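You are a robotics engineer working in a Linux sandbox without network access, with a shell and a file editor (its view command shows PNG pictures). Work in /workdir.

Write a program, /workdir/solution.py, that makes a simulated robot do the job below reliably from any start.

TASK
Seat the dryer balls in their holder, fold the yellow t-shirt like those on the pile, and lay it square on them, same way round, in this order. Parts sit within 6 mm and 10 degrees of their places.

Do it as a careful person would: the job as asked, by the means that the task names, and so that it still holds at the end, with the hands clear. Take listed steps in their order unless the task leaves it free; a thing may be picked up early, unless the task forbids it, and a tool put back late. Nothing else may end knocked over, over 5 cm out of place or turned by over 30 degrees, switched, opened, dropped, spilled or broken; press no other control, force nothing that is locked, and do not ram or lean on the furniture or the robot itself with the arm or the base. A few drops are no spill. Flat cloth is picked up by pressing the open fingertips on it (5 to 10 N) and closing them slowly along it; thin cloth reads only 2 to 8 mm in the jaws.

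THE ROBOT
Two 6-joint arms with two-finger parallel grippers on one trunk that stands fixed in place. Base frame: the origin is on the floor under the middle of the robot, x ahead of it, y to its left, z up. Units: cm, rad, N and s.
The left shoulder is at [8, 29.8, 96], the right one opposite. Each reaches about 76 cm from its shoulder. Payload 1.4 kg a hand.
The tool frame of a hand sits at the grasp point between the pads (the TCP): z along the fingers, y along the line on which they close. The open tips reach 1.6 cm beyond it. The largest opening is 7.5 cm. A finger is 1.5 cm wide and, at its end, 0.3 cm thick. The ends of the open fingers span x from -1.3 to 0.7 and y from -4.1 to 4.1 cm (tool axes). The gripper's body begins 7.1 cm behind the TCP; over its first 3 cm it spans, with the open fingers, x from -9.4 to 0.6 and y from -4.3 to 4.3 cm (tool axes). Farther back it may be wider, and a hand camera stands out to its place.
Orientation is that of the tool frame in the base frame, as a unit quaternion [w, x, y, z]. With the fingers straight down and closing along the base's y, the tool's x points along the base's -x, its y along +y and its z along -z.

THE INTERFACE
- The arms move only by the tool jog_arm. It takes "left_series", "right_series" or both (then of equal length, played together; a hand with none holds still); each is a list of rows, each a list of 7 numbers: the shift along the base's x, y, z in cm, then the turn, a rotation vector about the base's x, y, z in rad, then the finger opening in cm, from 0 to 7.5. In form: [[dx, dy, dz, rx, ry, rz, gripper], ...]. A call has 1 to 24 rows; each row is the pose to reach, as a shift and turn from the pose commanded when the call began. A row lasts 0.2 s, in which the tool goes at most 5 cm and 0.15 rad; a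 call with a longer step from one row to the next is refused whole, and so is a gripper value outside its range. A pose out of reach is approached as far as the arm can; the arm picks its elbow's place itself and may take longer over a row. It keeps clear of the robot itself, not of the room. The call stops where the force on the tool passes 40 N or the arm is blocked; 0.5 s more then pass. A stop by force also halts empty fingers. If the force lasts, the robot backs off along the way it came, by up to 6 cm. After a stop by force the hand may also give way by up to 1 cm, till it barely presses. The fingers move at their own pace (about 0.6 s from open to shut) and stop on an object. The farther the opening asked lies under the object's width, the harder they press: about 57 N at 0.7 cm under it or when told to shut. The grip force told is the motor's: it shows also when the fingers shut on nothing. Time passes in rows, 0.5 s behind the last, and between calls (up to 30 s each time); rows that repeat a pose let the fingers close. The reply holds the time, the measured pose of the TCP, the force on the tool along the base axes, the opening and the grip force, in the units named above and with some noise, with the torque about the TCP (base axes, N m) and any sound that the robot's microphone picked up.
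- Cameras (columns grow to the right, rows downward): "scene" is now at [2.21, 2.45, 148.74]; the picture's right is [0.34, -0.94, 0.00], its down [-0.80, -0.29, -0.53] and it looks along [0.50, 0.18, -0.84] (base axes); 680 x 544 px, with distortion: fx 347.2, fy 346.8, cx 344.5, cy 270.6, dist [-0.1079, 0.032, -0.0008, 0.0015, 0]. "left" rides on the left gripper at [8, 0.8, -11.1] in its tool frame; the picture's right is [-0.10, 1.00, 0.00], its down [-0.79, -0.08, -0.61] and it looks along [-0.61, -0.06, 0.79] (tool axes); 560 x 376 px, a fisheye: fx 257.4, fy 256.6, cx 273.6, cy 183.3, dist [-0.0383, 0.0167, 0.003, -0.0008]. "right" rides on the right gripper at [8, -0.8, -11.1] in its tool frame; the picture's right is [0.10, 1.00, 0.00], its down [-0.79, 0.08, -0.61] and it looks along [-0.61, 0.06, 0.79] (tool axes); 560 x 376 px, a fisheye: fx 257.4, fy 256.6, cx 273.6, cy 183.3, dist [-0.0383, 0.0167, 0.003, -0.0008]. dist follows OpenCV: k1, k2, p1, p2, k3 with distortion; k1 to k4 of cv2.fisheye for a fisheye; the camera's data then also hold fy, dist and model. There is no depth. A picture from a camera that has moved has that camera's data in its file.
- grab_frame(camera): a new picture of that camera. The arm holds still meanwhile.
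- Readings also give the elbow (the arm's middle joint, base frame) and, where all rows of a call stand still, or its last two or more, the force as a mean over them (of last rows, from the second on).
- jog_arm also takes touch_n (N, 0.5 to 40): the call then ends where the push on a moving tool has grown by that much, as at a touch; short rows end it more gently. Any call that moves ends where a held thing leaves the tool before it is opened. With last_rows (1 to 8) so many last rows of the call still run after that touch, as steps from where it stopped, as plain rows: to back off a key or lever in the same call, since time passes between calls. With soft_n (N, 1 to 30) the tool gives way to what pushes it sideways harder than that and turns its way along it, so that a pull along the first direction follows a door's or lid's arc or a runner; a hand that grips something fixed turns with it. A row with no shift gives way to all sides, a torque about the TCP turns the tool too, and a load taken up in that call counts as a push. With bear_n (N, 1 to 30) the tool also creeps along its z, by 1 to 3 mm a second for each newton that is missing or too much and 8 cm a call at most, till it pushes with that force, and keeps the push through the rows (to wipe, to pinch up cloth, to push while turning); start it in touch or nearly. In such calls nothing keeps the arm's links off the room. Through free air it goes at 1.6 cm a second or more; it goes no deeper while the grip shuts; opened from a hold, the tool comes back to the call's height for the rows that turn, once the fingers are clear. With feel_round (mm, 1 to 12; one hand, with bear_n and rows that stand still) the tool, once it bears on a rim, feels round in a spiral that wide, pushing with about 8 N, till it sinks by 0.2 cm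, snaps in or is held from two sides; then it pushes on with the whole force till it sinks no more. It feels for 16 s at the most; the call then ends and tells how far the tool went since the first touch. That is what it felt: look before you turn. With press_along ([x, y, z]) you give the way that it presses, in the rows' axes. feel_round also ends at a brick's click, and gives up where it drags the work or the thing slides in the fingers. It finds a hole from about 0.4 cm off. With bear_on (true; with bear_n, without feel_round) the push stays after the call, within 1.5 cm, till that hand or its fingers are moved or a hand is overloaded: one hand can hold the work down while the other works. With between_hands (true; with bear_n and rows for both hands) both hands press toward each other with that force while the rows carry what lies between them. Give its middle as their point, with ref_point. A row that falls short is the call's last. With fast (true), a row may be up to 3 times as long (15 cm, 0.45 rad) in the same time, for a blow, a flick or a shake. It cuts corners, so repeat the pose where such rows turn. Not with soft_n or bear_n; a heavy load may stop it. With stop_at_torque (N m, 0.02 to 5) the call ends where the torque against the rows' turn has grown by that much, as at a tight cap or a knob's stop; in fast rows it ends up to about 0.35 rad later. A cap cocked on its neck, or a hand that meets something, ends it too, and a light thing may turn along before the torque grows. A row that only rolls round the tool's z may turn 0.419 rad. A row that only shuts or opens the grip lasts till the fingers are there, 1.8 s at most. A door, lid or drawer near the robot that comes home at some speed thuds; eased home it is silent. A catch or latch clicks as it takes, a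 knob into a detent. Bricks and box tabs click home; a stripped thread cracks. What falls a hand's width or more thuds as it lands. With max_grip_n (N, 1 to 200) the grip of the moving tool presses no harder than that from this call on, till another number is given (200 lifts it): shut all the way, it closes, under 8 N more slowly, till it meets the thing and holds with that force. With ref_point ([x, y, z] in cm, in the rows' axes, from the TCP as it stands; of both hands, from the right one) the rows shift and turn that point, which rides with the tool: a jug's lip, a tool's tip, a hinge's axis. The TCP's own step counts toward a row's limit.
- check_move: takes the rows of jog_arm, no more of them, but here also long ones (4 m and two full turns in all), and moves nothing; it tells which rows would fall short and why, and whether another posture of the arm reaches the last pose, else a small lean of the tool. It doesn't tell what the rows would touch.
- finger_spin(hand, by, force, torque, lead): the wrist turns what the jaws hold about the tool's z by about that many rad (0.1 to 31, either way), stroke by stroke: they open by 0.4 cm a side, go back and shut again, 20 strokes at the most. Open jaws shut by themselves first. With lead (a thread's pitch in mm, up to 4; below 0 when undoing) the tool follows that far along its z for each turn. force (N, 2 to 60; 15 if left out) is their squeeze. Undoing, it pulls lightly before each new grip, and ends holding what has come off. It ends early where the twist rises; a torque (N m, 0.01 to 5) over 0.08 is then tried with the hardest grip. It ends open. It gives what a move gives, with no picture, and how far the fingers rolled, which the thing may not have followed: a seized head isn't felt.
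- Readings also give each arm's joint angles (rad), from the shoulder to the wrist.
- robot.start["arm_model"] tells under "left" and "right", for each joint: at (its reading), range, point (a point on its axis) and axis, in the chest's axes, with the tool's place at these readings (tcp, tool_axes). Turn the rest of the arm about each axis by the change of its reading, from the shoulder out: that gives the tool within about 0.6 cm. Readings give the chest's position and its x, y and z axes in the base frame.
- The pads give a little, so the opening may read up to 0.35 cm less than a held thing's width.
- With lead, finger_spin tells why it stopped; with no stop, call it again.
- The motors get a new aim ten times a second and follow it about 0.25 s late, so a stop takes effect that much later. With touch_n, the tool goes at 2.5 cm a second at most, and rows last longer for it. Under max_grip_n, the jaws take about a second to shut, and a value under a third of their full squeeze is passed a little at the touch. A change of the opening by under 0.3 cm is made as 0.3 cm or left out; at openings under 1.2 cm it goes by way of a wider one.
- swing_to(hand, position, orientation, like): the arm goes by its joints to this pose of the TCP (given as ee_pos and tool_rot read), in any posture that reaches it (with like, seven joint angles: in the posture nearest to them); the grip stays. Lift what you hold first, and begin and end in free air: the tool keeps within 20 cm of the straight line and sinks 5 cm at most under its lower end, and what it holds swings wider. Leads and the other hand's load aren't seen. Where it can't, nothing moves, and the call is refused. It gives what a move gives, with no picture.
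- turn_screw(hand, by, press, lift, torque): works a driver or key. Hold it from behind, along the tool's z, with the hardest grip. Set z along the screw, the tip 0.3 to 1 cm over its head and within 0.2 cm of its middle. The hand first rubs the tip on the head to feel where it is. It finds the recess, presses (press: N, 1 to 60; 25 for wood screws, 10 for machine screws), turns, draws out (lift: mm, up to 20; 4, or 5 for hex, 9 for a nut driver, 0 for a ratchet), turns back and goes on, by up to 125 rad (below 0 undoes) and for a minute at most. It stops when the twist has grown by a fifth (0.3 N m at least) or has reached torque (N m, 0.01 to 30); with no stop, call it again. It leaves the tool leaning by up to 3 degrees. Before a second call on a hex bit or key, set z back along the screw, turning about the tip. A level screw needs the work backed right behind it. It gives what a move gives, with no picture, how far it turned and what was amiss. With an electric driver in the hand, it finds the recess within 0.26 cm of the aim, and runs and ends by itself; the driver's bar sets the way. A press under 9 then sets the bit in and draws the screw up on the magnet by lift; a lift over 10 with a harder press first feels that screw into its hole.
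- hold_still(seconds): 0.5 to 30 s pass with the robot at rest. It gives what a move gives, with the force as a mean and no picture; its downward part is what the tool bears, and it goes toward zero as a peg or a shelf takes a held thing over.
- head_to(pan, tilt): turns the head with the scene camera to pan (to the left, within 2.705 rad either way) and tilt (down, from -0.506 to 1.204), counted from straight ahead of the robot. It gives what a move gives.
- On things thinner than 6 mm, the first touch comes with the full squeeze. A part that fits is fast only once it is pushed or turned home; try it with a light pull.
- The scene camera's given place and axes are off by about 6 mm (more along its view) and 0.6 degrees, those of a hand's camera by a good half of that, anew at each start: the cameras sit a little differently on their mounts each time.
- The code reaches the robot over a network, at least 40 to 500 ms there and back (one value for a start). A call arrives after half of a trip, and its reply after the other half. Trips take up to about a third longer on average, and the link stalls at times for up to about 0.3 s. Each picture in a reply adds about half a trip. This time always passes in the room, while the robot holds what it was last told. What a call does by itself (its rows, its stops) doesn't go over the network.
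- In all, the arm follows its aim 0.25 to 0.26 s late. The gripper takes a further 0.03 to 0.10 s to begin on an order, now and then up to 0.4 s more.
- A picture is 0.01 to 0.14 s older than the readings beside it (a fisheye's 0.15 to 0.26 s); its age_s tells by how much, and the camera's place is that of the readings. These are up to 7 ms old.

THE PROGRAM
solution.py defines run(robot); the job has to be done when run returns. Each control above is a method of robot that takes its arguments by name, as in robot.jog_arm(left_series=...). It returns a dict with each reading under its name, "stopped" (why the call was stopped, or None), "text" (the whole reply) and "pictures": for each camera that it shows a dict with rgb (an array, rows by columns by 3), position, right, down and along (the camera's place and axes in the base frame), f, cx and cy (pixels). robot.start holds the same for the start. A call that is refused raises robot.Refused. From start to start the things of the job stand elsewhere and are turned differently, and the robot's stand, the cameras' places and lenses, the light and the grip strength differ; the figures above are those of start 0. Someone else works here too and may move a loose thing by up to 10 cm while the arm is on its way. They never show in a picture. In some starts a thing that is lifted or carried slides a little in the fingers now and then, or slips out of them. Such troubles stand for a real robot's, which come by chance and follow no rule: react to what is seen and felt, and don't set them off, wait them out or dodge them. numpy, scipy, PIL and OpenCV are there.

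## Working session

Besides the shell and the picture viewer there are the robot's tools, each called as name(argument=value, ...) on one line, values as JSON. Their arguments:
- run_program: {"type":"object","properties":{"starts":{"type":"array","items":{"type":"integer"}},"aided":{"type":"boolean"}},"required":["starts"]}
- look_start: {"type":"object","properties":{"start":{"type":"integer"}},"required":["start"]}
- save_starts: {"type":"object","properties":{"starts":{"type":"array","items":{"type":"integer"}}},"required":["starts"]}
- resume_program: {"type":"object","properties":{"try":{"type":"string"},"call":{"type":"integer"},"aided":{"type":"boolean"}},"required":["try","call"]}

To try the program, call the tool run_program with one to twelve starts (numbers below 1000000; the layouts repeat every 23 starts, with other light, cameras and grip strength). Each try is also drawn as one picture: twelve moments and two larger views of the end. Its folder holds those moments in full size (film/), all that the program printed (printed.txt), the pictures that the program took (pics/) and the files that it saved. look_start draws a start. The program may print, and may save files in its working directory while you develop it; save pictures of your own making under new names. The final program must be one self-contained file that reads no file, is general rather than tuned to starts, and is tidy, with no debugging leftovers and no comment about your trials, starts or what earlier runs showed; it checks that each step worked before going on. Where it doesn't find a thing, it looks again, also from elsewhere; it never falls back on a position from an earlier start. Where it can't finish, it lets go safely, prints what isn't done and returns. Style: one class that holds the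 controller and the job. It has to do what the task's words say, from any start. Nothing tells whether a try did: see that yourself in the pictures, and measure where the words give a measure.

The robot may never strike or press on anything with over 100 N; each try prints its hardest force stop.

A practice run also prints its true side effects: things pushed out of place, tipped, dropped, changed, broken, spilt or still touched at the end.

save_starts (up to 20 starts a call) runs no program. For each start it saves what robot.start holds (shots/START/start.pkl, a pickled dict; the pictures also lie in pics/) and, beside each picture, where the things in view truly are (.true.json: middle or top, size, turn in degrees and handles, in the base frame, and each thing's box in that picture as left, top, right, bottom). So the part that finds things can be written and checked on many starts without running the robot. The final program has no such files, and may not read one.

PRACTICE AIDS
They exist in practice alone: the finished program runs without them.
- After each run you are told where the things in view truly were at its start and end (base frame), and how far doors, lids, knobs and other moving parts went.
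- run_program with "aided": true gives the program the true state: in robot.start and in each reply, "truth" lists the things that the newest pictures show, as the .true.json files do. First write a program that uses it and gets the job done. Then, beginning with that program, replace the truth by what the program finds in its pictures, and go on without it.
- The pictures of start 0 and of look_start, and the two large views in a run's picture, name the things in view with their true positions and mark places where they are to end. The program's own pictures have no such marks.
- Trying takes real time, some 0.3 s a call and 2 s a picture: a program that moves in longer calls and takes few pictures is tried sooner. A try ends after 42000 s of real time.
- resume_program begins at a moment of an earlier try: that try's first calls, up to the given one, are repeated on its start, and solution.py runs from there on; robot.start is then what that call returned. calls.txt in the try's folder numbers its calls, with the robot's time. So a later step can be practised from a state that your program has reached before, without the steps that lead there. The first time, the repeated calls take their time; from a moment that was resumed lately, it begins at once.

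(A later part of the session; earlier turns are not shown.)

View /tmp/a.png

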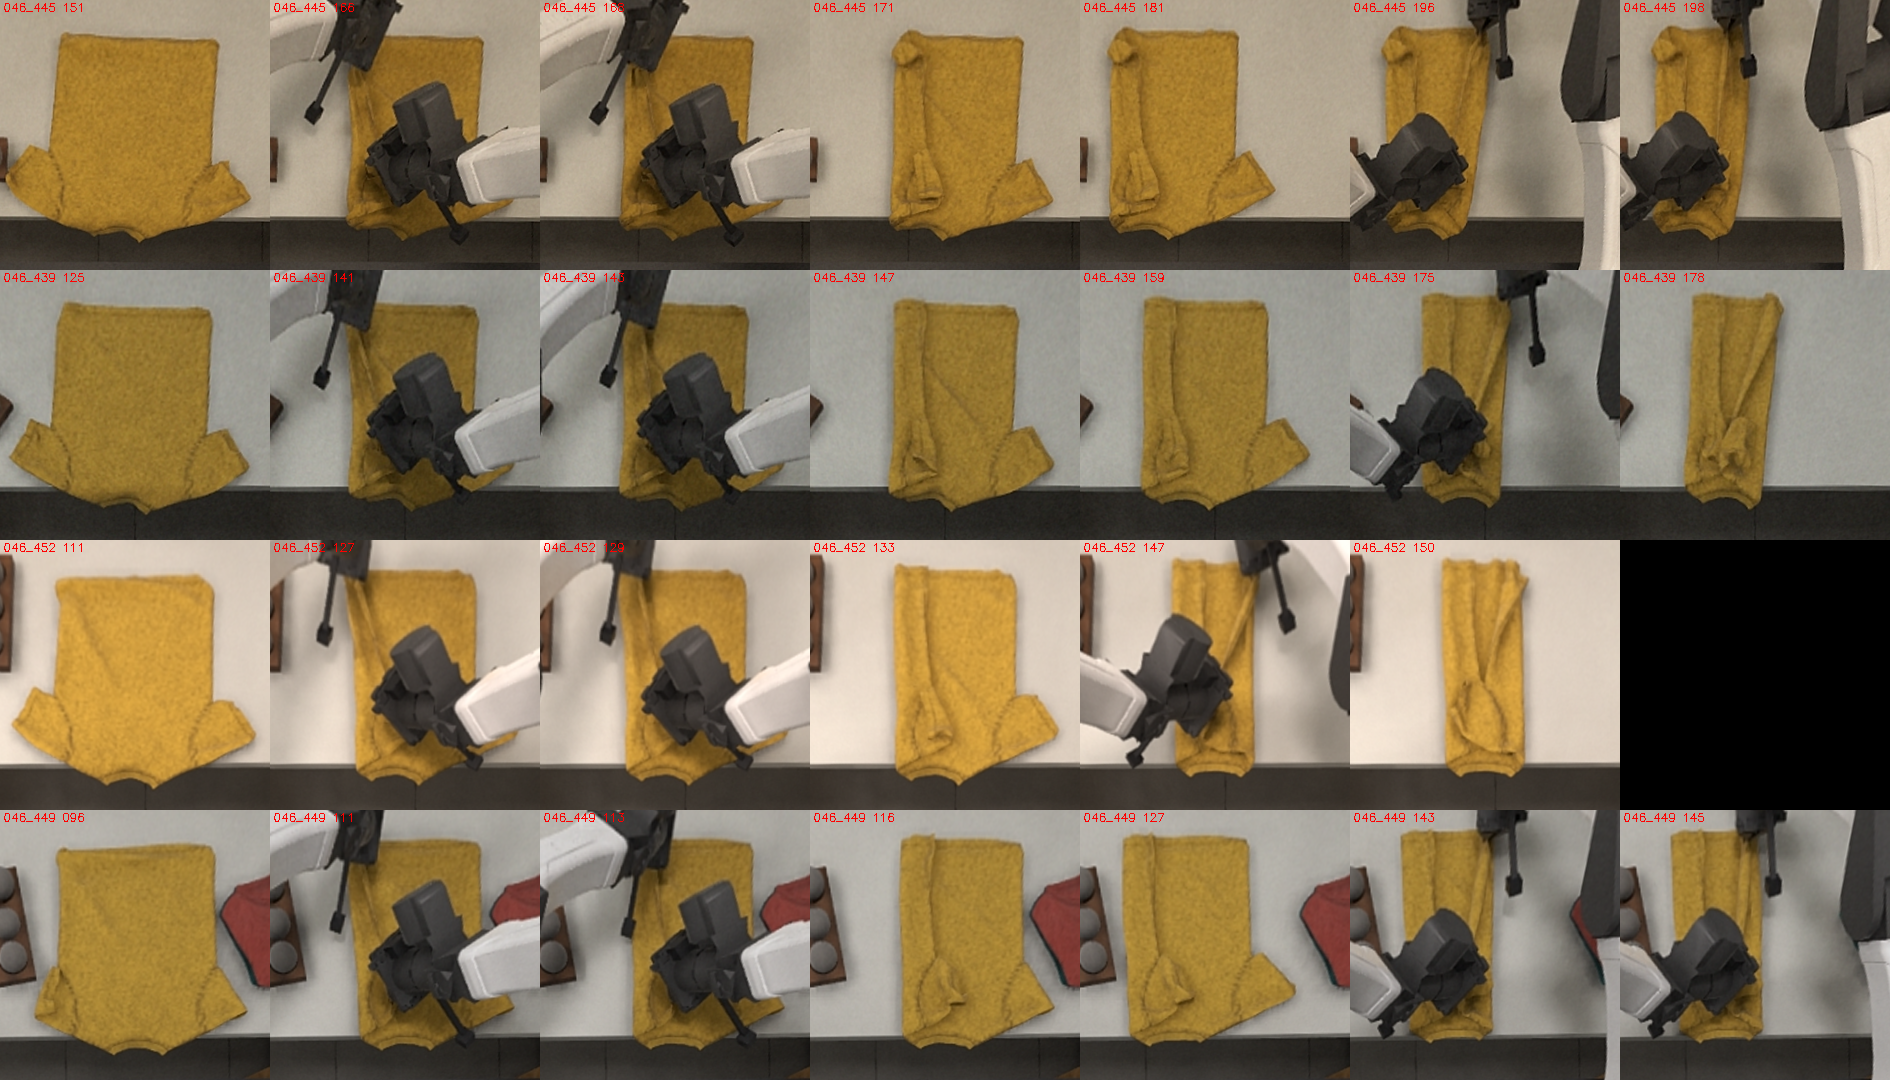

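```bash
cd /workdir; wc -l src/*.py; cat src/d_job.py
```

```text
  275 src/a_head.py
  332 src/b_move.py
  337 src/c_see.py
  550 src/d_job.py
 1494 total

    # ------------------------------------------------------------------ the dryer balls

    def survey(self):
        """Finds the table, the holder and the pile."""
        self.park(*HANDS)
        self.look()
        self.edge = self.edge or self.search(self.find_table, 'the table')
        self.holder = self.search_beside('left', self.find_holder, 'the ball holder')
        self.pile = self.search_beside('right', self.find_pile, 'the pile')
        block = placed(grid(1, 0.125) * HOLDER_HALF, self.holder.centre, self.holder.yaw)
        stack = placed(grid(1, 0.25) * (9.5, 8.8), self.pile.centre, self.pile.yaw)
        self.obstacles = np.r_[level(block, SEATED_Z + BALL_RADIUS), level(stack, PILE_TOP)]
        note('SURVEY', self.now['t'], round(time.time() - self.t0), 'edge', self.edge, 'holder', self.holder.centre, self.holder.yaw, self.holder.score, 'pile', self.pile.centre, self.pile.yaw, self.pile.score)  #DBG

    def seat_balls(self):
        """Fills the holder's cups, looking at the table anew before each ball."""
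        for _ in range(14):
            self.survey()
            if not self.holder.empty:
                return
            if self.holds_ball('left') or self.fetch_ball():
                self.seat_ball(max(self.holder.empty, key=lambda k: distance('left', self.holder.cups[k])))
        raise RuntimeError('the balls do not stay in their holder')

    def fetch_ball(self):
        """Takes a loose ball in the left hand, or brings it nearer with the right one."""
        balls = self.search(self.find_loose_balls, 'a loose dryer ball')
        ball = min(balls, key=lambda b: distance('left', b))
        shirt = self.find_shirt(TABLE + 1)
        clutter = np.concatenate([self.obstacles[:, :2], *([] if shirt is None else [shirt.points[::20]]),
                                  *(b[:2] + grid(2, 2) for b in balls if b is not ball)])
        note('BALL', ball, 'of', len(balls), 'cups', self.holder.empty, self.ball_scores, self.ball_rest)  #DBG
        if distance('left', ball) < 56:
            return self.take_ball('left', ball, clutter)
        if self.take_ball('right', ball, clutter):
            spots = vec(self.edge + 22, 0) + grid(14, 2)
            room = norm(spots[:, None] - clutter).min(1)
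            cost = np.maximum(distance('left', spots), distance('right', spots)) + 5 * np.maximum(0, 8 - room)
            place = at(spots[cost.argmin()] + self.shift_of('right'), BALL_Z + 0.1)
            rot = self.grip_rot('right', place, azimuth('right', place))
            self.move({'right': self.travel('right', at(place, 86), rot)})
            self.set_ball_down('right', place, rot)
        return False

    @staticmethod
    def grip_rot(hand, place, yaw):
        rot = within_reach(hand, place - UP, orient(yaw))
        if rot is None:
            raise RuntimeError('a ball or its place is out of reach')
        return rot

    def holds_ball(self, hand):
        return self.aim[hand][2] == BALL_GRIP and self.opening(hand) > BALL_GRIP + 0.2

    def take_ball(self, hand, ball, clutter):
        """Grips the ball, with the fingers clear of the clutter round it, and lifts it."""
        def crowding(yaw):
            fingers = ball[:2] + np.outer([4.1, -4.1], perp(toward(yaw)))
            return 30 * max(0, 2.5 - norm(fingers[:, None] - clutter).min())

        facing = azimuth(hand, ball)
        yaw = min(facing + np.arange(-90, 91, 15), key=lambda y: crowding(y) + 0.2 * abs(y - facing))
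        place = ball + at(self.shift_of(hand), 0)
        rot = self.grip_rot(hand, place, yaw)
        self.move({hand: self.travel(hand, place + 11 * UP, rot, 7.5) + [self.pose(hand, place + 5 * UP, rot)]})
        seen = self.ball_in_view(self.look_from(hand), place)
        if seen is None:
            return False
        if norm(seen - place) < 3:
            self.learn_shift(hand, (seen - ball)[:2])
        tip = seen + rot.apply(BALL_TO_TIP)
        if not self.move({hand: [self.pose(hand, tip + 4 * UP, rot), self.pose(hand, tip, rot, None, 1.5)]}):
            return False
        note('  at ball', hand, self.tip(hand), 'want', tip, 'yaw', yaw - facing, 'tilt', tilt_of(rot), self.now[hand + '_contact_force'])  #DBG
        self.move({hand: [(tip, None, None)] + [(tip + 0.1 * k * UP, None, BALL_GRIP) for k in (1, 0, 1, 0)]
                   + [self.pose(hand, at(tip, 86), rot)]})
        note('  holding', self.opening(hand), self.now[hand + '_grip_force'])  #DBG
        return self.holds_ball(hand)

    def seat_ball(self, index):
        """Takes the ball over a cup, looks from the hand where the holder is, and sets the ball in."""
        cup = self.holder.cups[index] + self.shift_of('left')
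        facing = azimuth('left', cup)
        askew = (self.holder.yaw - facing + 90) % 180 - 90
        rot = self.grip_rot('left', at(cup, BALL_Z), facing + askew - np.clip(askew, -35, 35))
        self.move({'left': self.travel('left', at(cup, 86), rot) + [self.pose('left', at(cup, 81), rot)]})
        seen = self.holder_in_view(self.look_from('left')) if self.holds_ball('left') else None
        if seen is not None:
            self.set_ball_down('left', at(placed(CUPS[index], seen.centre, seen.yaw), SEATED_Z + 0.4), rot)

    def set_ball_down(self, hand, centre, rot):
        tip = centre + rot.apply(BALL_TO_TIP)
        self.move({hand: [self.pose(hand, tip + 3.5 * UP, rot), self.pose(hand, tip, rot, None, 1.2)]}, free=False)
        note('  down', self.tip(hand), 'want', tip, 'tilt', tilt_of(rot), self.now[hand + '_contact_force'], self.opening(hand))  #DBG
        self.move({hand: [(tip + 0.1 * k * UP, None, 6.5) for k in (1, 0, 1)]
                   + [self.pose(hand, at(tip, 86), rot, None, 3)]})

    # ------------------------------------------------------------------ spreading the shirt

    def choose_lane(self):
        """Where the shirt is to lie, collar toward the robot: the y of its middle, the x of its hem."""
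        x, y = self.obstacles[:, :2].T

        def cost(place):
            lane, hem = place
            gap = (abs(y - lane) - np.interp(hem - x, [-8, -2, 16.5, 20], [0, 17, 17, 23])).min()
            reach, overhang = np.hypot(hem - 7.5, 18 + abs(lane)), self.edge + SHIRT_LENGTH - hem
            return (4 * max(0, 1.0 - gap) + 0.3 * max(0, 5 - gap) + 0.04 * lane ** 2 + 0.6 * max(0, 63 - hem)
                    + np.interp(reach, (56, 63, 73), (0, 3, 45)) + np.interp(overhang, (0, 4, 14), (0, 1.5, 30)))

        self.lane, self.hem = min(itertools.product(np.arange(-20, 16.0), np.arange(58, 72.0)), key=cost)
        self.front = max(self.edge + 3.5, 28)
        note('LANE', self.lane, 'gap', (abs(y - self.lane) - np.interp(self.hem - x, [-8, -2, 16.5, 20], [0, 17, 17, 23])).min(), 'hem', self.hem, 'edge', self.edge, 'reach', np.hypot(self.hem - 7.5, 18 + abs(self.lane)))  #DBG

    def turn_heap(self):
        """Slides the heap into the lane, its sleeve to the left and its collar to the right."""
        goal = vec(self.front + 12, self.lane)
        for height in (2.1, 1.8, 1.6):
            centre = self.shirt.points.mean(0)
            turn = (235 - heading(self.heap_ends()[1] - centre) + 90) % 360 - 90
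            note('HEAP', centre, 'turn', turn, 'goal', goal)  #DBG
            if abs(turn) < 25 and norm(centre - goal) < 7:
                return
            hand = min(HANDS, key=lambda h: max(distance(h, centre), distance(h, goal)))
            ends = [at(point + self.shift_of(hand), TABLE + height) for point in (centre, goal)]
            turn = np.clip(1.15 * turn, -190, 190)
            yaw = (azimuth(hand, ends[0]) + azimuth(hand, ends[1]) - turn) / 2
            tilt = max(tilt_of(self.grip_rot(hand, end, y)) for end, y in zip(ends, (yaw, yaw + turn)))
            path = []
            for slid, turned in ((0, 0), (0.3, 0.1), (0.55, 0.35), (0.8, 0.65), (1, 1)):
                tip = ends[0] + slid * (ends[1] - ends[0])
                path.append(self.pose(hand, tip, leaning(tilt, azimuth(hand, tip)) * orient(yaw + turned * turn)))
            self.move({hand: self.travel(hand, ends[0] + 9 * UP, path[0][1], 7.5) + [(*path[0], 2.5)]})
            self.move({hand: path[1:] + [self.pose(hand, ends[1] + 9 * UP, path[-1][1])]})
            self.park(hand)
            self.look_at_shirt(TABLE + 1)

    def lay_out(self, spots, across, profile, yaws, away, width=3.5):
        """Lifts the shirt by two spots and lays it down along a profile of (x, z); tells if it held.

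        across gives each hand's distance to the left of the lane, away its move ahead and apart at the end.
        """
        routes = {hand: [at(spot, TABLE), at(spot, TABLE + 10)] + [vec(x, self.lane + y, z) for x, z in profile]
                  for hand, spot, y in zip(HANDS, spots, across)}
        note('LAY', spots, across)  #DBG
        poses = self.grasp(routes, dict(zip(HANDS, yaws)), width=width, span=60)
        if poses is None:
            return False
        if self.draw(poses, 0, None, 4.6):
            self.release(HANDS, (away[0], 0), away[1])
            return True
        self.draw({hand: [path[0], (path[0][0] - 8.5 * UP, path[0][1])] for hand, path in poses.items()}, 0, None, 3)
        self.release(HANDS)
        return False

    def shake_out_heap(self):
        """Lifts the heap by its sleeve and collar, so that it falls open."""
        self.look_at_shirt(TABLE + 1)
        self.turn_heap()
        sleeve, collar = self.heap_ends()
        spots = [self.inside(sleeve, 1.2), collar + 2 * unit(self.shirt.points.mean(0) - collar)]
        near = self.front
        far = min(near + 34, 67)
        profile = [(far - 7, 112), (far, 106), (0.44 * near + 0.56 * far, 86), (near, TABLE + 1.2)]
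        aside = np.clip(5 - self.room([(near + x, self.lane - 21) for x in (8, 16, 24)]).min(), 0, 4)
        return self.lay_out(spots, (aside + 9.5, aside - 9.5), profile, (30, 120), (-2, 2), width=4)

    def hang_by_sleeves(self, first):
        """Lifts the shirt by both sleeves and lays it down with the hem away from the robot."""
        outline = self.shirt.outline
        if first:
            beside = outline[norm(outline - self.outermost(outline, vec(-1.2, -1))) < 24]
            ends = [self.outermost(outline, vec(-1.2, 1)), self.outermost(beside, vec(0.3, -1))]
        else:
            ends = [self.outermost(outline, vec(-0.3, side)) for side in (1, -1)]
        spots = [self.inside(end, 1.0) for end in ends]
        across = (19.5 - np.maximum(0, norm(np.subtract(spots, ends)) - 2)) * (1, -1)
        near = self.front
        far = min(near + 29, 67)
        profile = [(far - 7, 107), (far, 102), (near + 16, 85), (near, TABLE + 1.0)]
        return self.lay_out(spots, across, profile, (-45, 45), (0, 2.5))

    def hang_by_hem(self):
        """Lifts the shirt by the corners of its hem and draws it out flat, away from the robot."""
        frame = self.shirt_frame()
        outline = self.shirt.outline[self.in_frame(frame, self.shirt.outline)[:, 0] < 9]
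        spots = [self.inside(self.outermost(outline, toward(frame.yaw + 180 + 45 * side), 0.2), 1.3)
                 for side in (1, -1)]
        near = max(self.hem - 44, 20)
        profile = [(near + 2, 114), (near, 104 if near < self.edge - 2 else 110),
                   (self.hem - 30, 96), (self.hem - 14, 83.5), (self.hem - 1, TABLE + 0.6)]
        half = min(norm(spots[0] - spots[1]) / 2 + 0.2, SHIRT_WIDTH / 2 - 0.8)
        return self.lay_out(spots, (half, -half), profile, (-75, 75), (1, 1), width=3.3)

    def side_edge(self, frame, hand, low, high):
        """How far the shirt reaches toward the hand's side between two distances from the hem."""
        a, b = self.in_frame(frame, self.shirt.points).T
        return (-SIDE[hand] * b[(a > low) & (a < high)]).max(initial=0)

    def stroke_sleeve(self, frame, side, extent):
        """Holds the shirt down with one hand while the other skims a curled sleeve outward."""
        mirror, across = vec(1, -SIDE[side]), OTHER[side]
        stroke = placed([(26.5, b) for b in np.arange(np.clip(2 * extent - 27, 6, 9), 22.5)] * mirror,
                        frame.origin, frame.yaw)
        stroke = stroke[np.cumsum(self.room(stroke) < 3.5) == 0]
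        note('STROKE', side, 'extent', extent, 'len', len(stroke))  #DBG
        if len(stroke) < 10:
            return
        anchor = at(placed((26.5, -6) * mirror, frame.origin, frame.yaw), TABLE)
        tips, rots = self.plan({side: level(stroke[[0, -1]], TABLE), across: [anchor] * 2},
                               {hand: frame.yaw - 180 - 75 * SIDE[hand] for hand in HANDS}, None, 30)
        targets = rots and self.touch_down(HANDS, tips, rots, 4.5)
        if targets:
            note('  touched', [(self.tip(h), self.now[h + '_contact_force']) for h in tips])  #DBG
            start, held = self.tip(side) + 0.1 * UP, self.tip(across)
            end = start + at(stroke[-1] - stroke[0], 0)
            pressed = at(targets[across], held[2] - 1.6 * np.interp(distance(across, held), *PRESS_DEPTH))
            self.move({side: [(start + UP, None, None, 0.7), (start, None, None, 0.5),
                              self.clear_pose(side, end, rots[side][2], 2)],
                       across: [(pressed, None, None)] * 3}, free=False)
            note('  stroked', [(self.tip(h), self.now[h + '_contact_force']) for h in tips])  #DBG
            self.move({side: [self.clear_pose(side, end + rise * UP, rots[side][2], 2.5) for rise in (3, 5, 7)],
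                       across: [(pressed, None, None), (held + 1.5 * UP, None, None, 1.5), (held + 7 * UP, None, None)]})
        self.park(*HANDS)
        self.look_at_shirt()

    def lies_flat(self, tolerance=0.42):
        """The shirt's axes if it lies spread and straight, else None."""
        frame = self.body_frame(HANDS) if self.shirt.area > 0.85 * SHIRT_AREA else None
        return frame if frame and frame.misfit < tolerance and abs(frame.yaw - 180) < 15 else None

    def open_sleeves(self, frame):
        """Strokes out the sleeves that lie curled; tells if the shirt still lies flat."""
        for side, least in itertools.product(HANDS, (18.9, 17.3)):
            extent = self.side_edge(frame, side, 24, 30)
            if extent < least:
                self.stroke_sleeve(frame, side, extent)
                frame = self.lies_flat(0.45)
                if frame is None:
                    return False
        return True

    def spread_shirt(self):
        """Brings the shirt from its heap to lying flat in the lane."""
        last = None
        for _ in range(12):
            self.look_at_shirt()
            frame = self.lies_flat()
            if frame and self.open_sleeves(frame):
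                return
            if self.shirt.area < 0.4 * SHIRT_AREA:
                last = 'heap' if self.shake_out_heap() else None
            elif frame or last == 'sleeves':
< truncated lines 261-287 >
...         route = arc(b, wait, 0.9, (50, 100)) + [(wait, 2.8)]
                route += [(min(y, wait - 0.5), max(z, 3.5)) for y, z in arc(b, end, 0.62, (80, 110, 140))] + [(end, 2.6)]
            routes[hand] = [at(placed((a, y) * mirror, frame.origin, frame.yaw), TABLE + z) for y, z in [(b, 0)] + route]
            note('SIDE', side, hand, a, b, end, 'r', distance(hand, spot))  #DBG
        return routes

    def draw_fold_in(self, frame, side, poses, lines):
        """Watches a side's fold, and draws each hand on until the fold lies on that hand's line.

        A pinch drags the whole shirt a little; its other edge shows by how much.
        """
        inward, stations = at(placed((0, SIDE[side]), 0, frame.yaw), 0), np.arange(6, 33, 2)
        for limit in (4, 2.5):
            a, b = self.yellow_in(frame)
            dragged = frame.other_edge - (SIDE[side] * b[abs(a - 4) < 3]).max(initial=0)
            edges = vec(*((-SIDE[side] * b[abs(a - station) < 1]).max(initial=0) for station in stations))
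            edges -= dragged if abs(dragged) < 3.5 else 1
            seen = edges > max(np.percentile(edges, 75) - 2.5, 4)
            note('  fold edge', edges, 'dragged', dragged, [self.tip(h) for h in poses])  #DBG
            if seen.sum() < 6:
                return
            fold = np.polyfit(stations[seen], edges[seen], 1)
            more = {hand: np.clip(2 * (np.polyval(fold, 4 if hand == side else 28) - line), 0, limit)
                    for hand, line in lines.items() if hand in poses}
            note('  more', more, lines)  #DBG
            if max(more.values()) < 0.8:
                return
            poses = {hand: [(path[-1][0] + more[hand] * inward, path[-1][1])] for hand, path in poses.items()}
            if not self.draw(poses, 0, None, 1.5):
                return

    def fold_side(self, frame, side, lines):
        """Folds one side in to the hands' lines. The sleeve is first turned out of the other arm's way."""
        across, inward = OTHER[side], placed((0, SIDE[side]), 0, frame.yaw)
        spots = {hand: spot for hand, spot in self.fold_spots(frame, side).items() if hand in lines}
        routes = self.fold_routes(frame, side, spots)
        together = {hand: route[-5:] for hand, route in routes.items()}
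        tips, rots = self.plan(together, {hand: azimuth(hand, route[0]) for hand, route in together.items()}, None, 30)
        if rots is None:
            return
        poses = {}
        if across in lines:
            lifted = self.grasp({across: routes[across][:4]}, {across: azimuth(across, spots[across])}, width=3.2)
            if lifted is None:
                return
            sleeve = list(zip(tips[across][1:-1] - tips[across][1] + lifted[across][-1][0], rots[across][1:-1]))
            self.draw({across: lifted[across][:-1] + sleeve[:1]}, 0, None, 3)
            poses[across] = sleeve[1:]
        if side in lines and self.holds_cloth(poses):
            poses.update(self.take_hold({side: spots[side]}, tips, rots, 3.2) or {})
        if self.holds_cloth(lines) and self.draw(poses, 0, None, 2.5):
            self.draw_fold_in(frame, side, poses, lines)
        if poses:
            self.release(poses, 2.5 * inward, brush=True)

    def bring_sleeve_near(self, frame, side):
        """Slides the shirt sideways if that sleeve is too far from the hand across; tells if it was."""
        mirror, across = vec(1, -SIDE[side]), OTHER[side]
        sleeve, way = placed((27, 17) * mirror, frame.origin, frame.yaw), vec(0, -SIDE[side])
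        leading = placed([(a, -FOLD_LINE) for a in range(0, 38, 3)] * mirror, frame.origin, frame.yaw)
        gone = 0
        while distance(across, sleeve + gone * way) > 60.5 and self.room(leading + gone * way).min() > 3:
            gone += 0.5
        if gone < 3.5:
            return False
        spots = {hand: placed(spot * mirror, frame.origin, frame.yaw) for hand, spot in ((side, (5, 1)), (across, (28, -4)))}
        self.slide(spots, {hand: azimuth(hand, spot) for hand, spot in spots.items()}, gone * way)
        return True

    def fold_sides(self):
        """Folds both sides in, so that a straight strip is left."""
        order = HANDS if self.lane < 0 else HANDS[::-1]
        for k, side in enumerate(order):
            if k and self.bring_sleeve_near(self.body_frame([side]), side):
                self.look_at_shirt()
            frame = self.body_frame(order[k:])
            parts = {side: (1, 7), OTHER[side]: (24, 32)}
            frame.other_edge = self.side_edge(frame, OTHER[side], *parts[side])
            first = {hand: self.side_edge(frame, OTHER[side], *part) if k else FOLD_LINE for hand, part in parts.items()}
            lines = {hand: FOLD_LINE + np.clip(0.7 * (FOLD_LINE - edge), -1.2, 1.2) for hand, edge in first.items()}
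            for _ in range(3):
                self.fold_side(frame, side, lines)
                self.look_at_shirt()
                note('  edges', vec(*(self.side_edge(frame, side, k - 1, k + 1) for k in range(2, 33, 2))), vec(*(self.side_edge(frame, OTHER[side], k - 1, k + 1) for k in (2, 9, 18, 28))))  #DBG
                dragged = frame.other_edge - self.side_edge(frame, OTHER[side], *parts[side])
                excess = {hand: self.side_edge(frame, side, *parts[hand]) - dragged - line for hand, line in lines.items()}
                note('  excess', excess)  #DBG
                lines = {hand: line for hand, line in lines.items() if excess[hand] > 2}
                if not lines:
                    break
            if max(excess.values()) > 4:
                raise RuntimeError('a side of the t-shirt does not fold in')

    def shoulder_spots(self, frame):
        """Where to pinch the strip on either side of its collar: far enough apart for both hands."""
        left, right = (self.side_edge(frame, hand, frame.length - 7, frame.length - 4) for hand in HANDS)
        half, spots = np.clip((left + right) / 2 - 1.7, 5.0, 7.0), {}
        for hand in HANDS:
            line = placed([(a, (right - left) / 2 - SIDE[hand] * half) for a in frame.length - np.arange(0, 4, 0.1)],
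                          frame.origin, frame.yaw)
            depths = self.depth_in_shirt(line)
            spots[hand] = line[np.argmax(depths >= min(0.1, depths.max()))] - 2.4 * toward(frame.yaw)
        return spots

    def fold_in_half(self, frame):
        """Lifts the strip by its shoulders, draws it nearer, and lays them over on the hem."""
        nearest = frame.origin[0] - SHIRT_LENGTH + 2.5
        short = max(self.edge + 2.5, 26.5) - nearest
        if short > 0:
            spots = {hand: placed((14, -5.8 * SIDE[hand]), frame.origin, frame.yaw) for hand in HANDS}
            yaws = {hand: frame.yaw - 180 - 55 * SIDE[hand] for hand in HANDS}
            return self.slide(spots, yaws, -min(short + 1.5, 12) * toward(frame.yaw))
        pull = max(0, min(frame.origin[0] - 57, nearest - 24, frame.origin[0] - self.edge - 23))
        routes, spots = {}, self.shoulder_spots(frame)
        for hand, spot in spots.items():
            start, b = self.in_frame(frame, spot)
            end = pull + frame.length - start
            route = [(start + min(pull, 1.5) - 0.5, 4), (start + pull - 2.2, 7)]
            route += arc(start + pull, end, 0.6, (60, 90, 120, 150)) + [(end, 2.6)]
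            taut = b - SIDE[hand] * np.linspace(0.6, 1.3, len(route))
            routes[hand] = [at(spot, TABLE)] + [at(placed((a, y), frame.origin, frame.yaw), TABLE + z)
                                                for (a, z), y in zip(route, taut)]
            note('HALF', hand, frame.length, 'pull', pull, start, b)  #DBG
        poses = self.grasp(routes, {hand: frame.yaw - 180 - 75 * SIDE[hand] for hand in HANDS}, None, 4.2, 15)
        for hand in HANDS: self.look_from(hand)  #DBG
        if poses is None:
            return None
        if self.draw(poses, 0, 2, 3.5):
            a, b = self.yellow_in(frame)
            hem = self.hem_line(a, b)
            corners = np.percentile(b[a < hem + 4], (1, 99))
            note('  hem', hem - pull, corners)  #DBG
            middle = self.in_frame(frame, (spots['left'] + spots['right']) / 2)[1]
            offset = np.clip((hem - pull, corners.mean() - middle - 0.2), -3, 3)
            self.draw(poses, 2, None, 3.5, placed(offset, 0, frame.yaw))
            self.look()  #DBG
        return self.release(HANDS, (4, 0), 1, brush=True)

    def fold_shirt(self):
        self.choose_lane()
        self.spread_shirt()
        self.fold_sides()
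        for _ in range(4):
            self.fold_in_half(self.axis_frame())
            self.look_at_shirt(TABLE + 0.8)
            self.packet_frame(0)  #DBG
            if np.ptp(self.shirt.points[:, 0]) < 28:
                return
        raise RuntimeError('the t-shirt does not fold in half')

    # ------------------------------------------------------------------ the pile

    def corner_of_fold(self, packet, side, centre):
        """A spot in a corner of the fold, its place with the shirt's middle at centre, and the way to that."""
        spot = self.inside(placed(vec(-packet.length, SIDE[side] * packet.width) / 2, packet.origin, packet.yaw), 1.1)
        goal = placed(self.in_frame(packet, spot), centre, self.pile.yaw)
        return spot, goal, unit(centre - goal)

    @staticmethod
    def landing(goal, back):
        """The last points of a corner's way down onto the pile."""
        return [at(goal + k * back, PILE_TOP + z) for k, z in ((4.5, 7.5), (1.5, 3), (0, 1.5))]

    def look_at_stack(self):
        """The folded shirt on the pile, with how far it lies off and askew."""
        self.look_at_shirt(PILE_TOP + 1.2)
        packet = self.packet_frame(self.pile.yaw)
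        packet.off, packet.askew = packet.origin - self.pile.centre, packet.yaw - self.pile.yaw
        note('WATCH', placed(packet.off, 0, -self.pile.yaw), packet.askew, packet.length, packet.width)  #DBG
        return packet

    def drag_onto_pile(self, packet):
        """Lifts the folded shirt by the right corner of its fold and draws it onto the pile.

        It aims a little away from the left corner, since a pull there can only bring the shirt nearer.
        """
        pile = self.pile
        spot, goal, back = self.corner_of_fold(packet, 'right', pile.centre + 0.7 * toward(pile.yaw - 45))
        first, turn = heading(spot - packet.origin), wrap(pile.yaw - packet.yaw)
        points, headings, gone = towing_path(
            spot, first, goal + 6.3 * back, first + turn,
            lambda p: (distance('right', p) < 69) & (p[:, 0] < self.edge + TABLE_DEPTH - 7))
        points[:, 0] = np.minimum(points[:, 0], self.edge + TABLE_DEPTH - 5)
        heights = np.minimum(np.interp(gone, (0, 6, 14), (4.5, 9, 15)), np.interp(gone[-1] - gone, (22, 32), (14.5, 13)))
        route = [at(spot, TABLE), *level(points, TABLE + heights), *self.landing(goal, back)]
        turns = [about_z(angle - first) for angle in (first, *headings)] + [about_z(turn)] * 3
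        note('DRAG', spot, goal, 'turn', turn, 'lift', 14.5)  #DBG
        poses = self.grasp({'right': route}, {'right': wrap(first + 90)}, turns, width=4, roll=6)
        if poses is None:
            return False
        held = self.draw(poses, 0, None, 2.5) and self.square_on_pile(poses, back)
        self.release(['right'], -1.5 * back, brush=True)
        return held

    def square_on_pile(self, poses, back):
        """Looks how the held shirt lies on the pile, and lifts, draws and lays its corner till it is square."""
        moved = np.zeros(2)
        for _ in range(3):
            packet = self.look_at_stack()
            short, aside = packet.off @ back, 15 * np.radians(packet.askew)
            if short < 0.6 and abs(aside) < 0.9:
                break
            moved += np.clip(aside, -3, 3) * perp(back) - np.clip(short, -1, 3.5) * back
            if not self.draw(poses, -3, None, 2, moved):
                return False
        return True

    def pull_into_place(self, packet, side):
        """Pulls the shirt on the pile by one corner of its fold."""
        spot, goal, back = self.corner_of_fold(packet, side, self.pile.centre)
        facing = azimuth('right', spot)
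        note('PULL', side, spot, goal)  #DBG
        poses = self.grasp({'right': [at(spot, PILE_TOP), *self.landing(goal, back)]},
                           {'right': facing + (heading(back) - facing) % 180 - 90}, None, 3.3, 45)
        if poses is not None:
            self.draw(poses, 0, None, 2)
            self.release(['right'], -1.5 * back, brush=True)

    def stack_shirt(self):
        """Draws the folded shirt onto the pile, and pulls at its corners till it lies square."""
        self.survey()
        for yaw in (0, self.pile.yaw / 2, self.pile.yaw / 2):
            self.look_at_shirt(TABLE + 1.2)
            packet = self.packet_frame(yaw)
            if norm(packet.origin - self.pile.centre) < 15 or self.drag_onto_pile(packet):
                break
        packet = self.look_at_stack()
        for _ in range(3):
            short = {side: packet.off @ toward(self.pile.yaw - 45 * SIDE[side]) for side in HANDS}
            side = max(short, key=short.get)
            if short[side] < 1.1 or norm(packet.off) > 18:
                break
            self.pull_into_place(packet, side)
            packet = self.look_at_stack()
        note('RESULT', placed(packet.off, 0, -self.pile.yaw), packet.askew, packet.length, packet.width)  #DBG
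        if norm(packet.off) > 2.5 or abs(packet.askew) > 10 or max(packet.length, packet.width) > 23:
            raise RuntimeError('the t-shirt does not lie square on the pile')

    # ------------------------------------------------------------------ the whole job

    def let_go(self):
        """Sets down what the hands still hold and takes them away."""
        for hand in HANDS:
            if self.holds_ball(hand):
                place = vec(self.edge + 8, 15 * SIDE[hand], BALL_Z + 0.1)
                rot = orient(azimuth(hand, place))
                self.move({hand: self.travel(hand, at(place, 86), rot)})
                self.set_ball_down(hand, place, rot)
        self.move({hand: [(None, None, 6.5)] * 3 for hand in HANDS})
        self.park(*HANDS)

    def run(self):
        steps = [('seat the dryer balls', self.seat_balls), ('fold the t-shirt', self.fold_shirt),
                 ('lay it on the pile', self.stack_shirt)]
        self.now = self.robot.head_to(pan=0.0, tilt=HEAD_TILT)
        steps = trial(self, steps)  #DBG
        for done, (_, step) in enumerate(steps):
            try:
                step()
            except (RuntimeError, self.robot.Refused) as trouble:
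                self.let_go()
                print(f'Not done: {", ".join(name for name, _ in steps[done:])}; {trouble}.')
                note('FAILED', trouble)  #DBG
                return
        print('Done.')


def trial(job, steps): return steps  #DBG
def run(robot):
    LaundryJob(robot).run()
```

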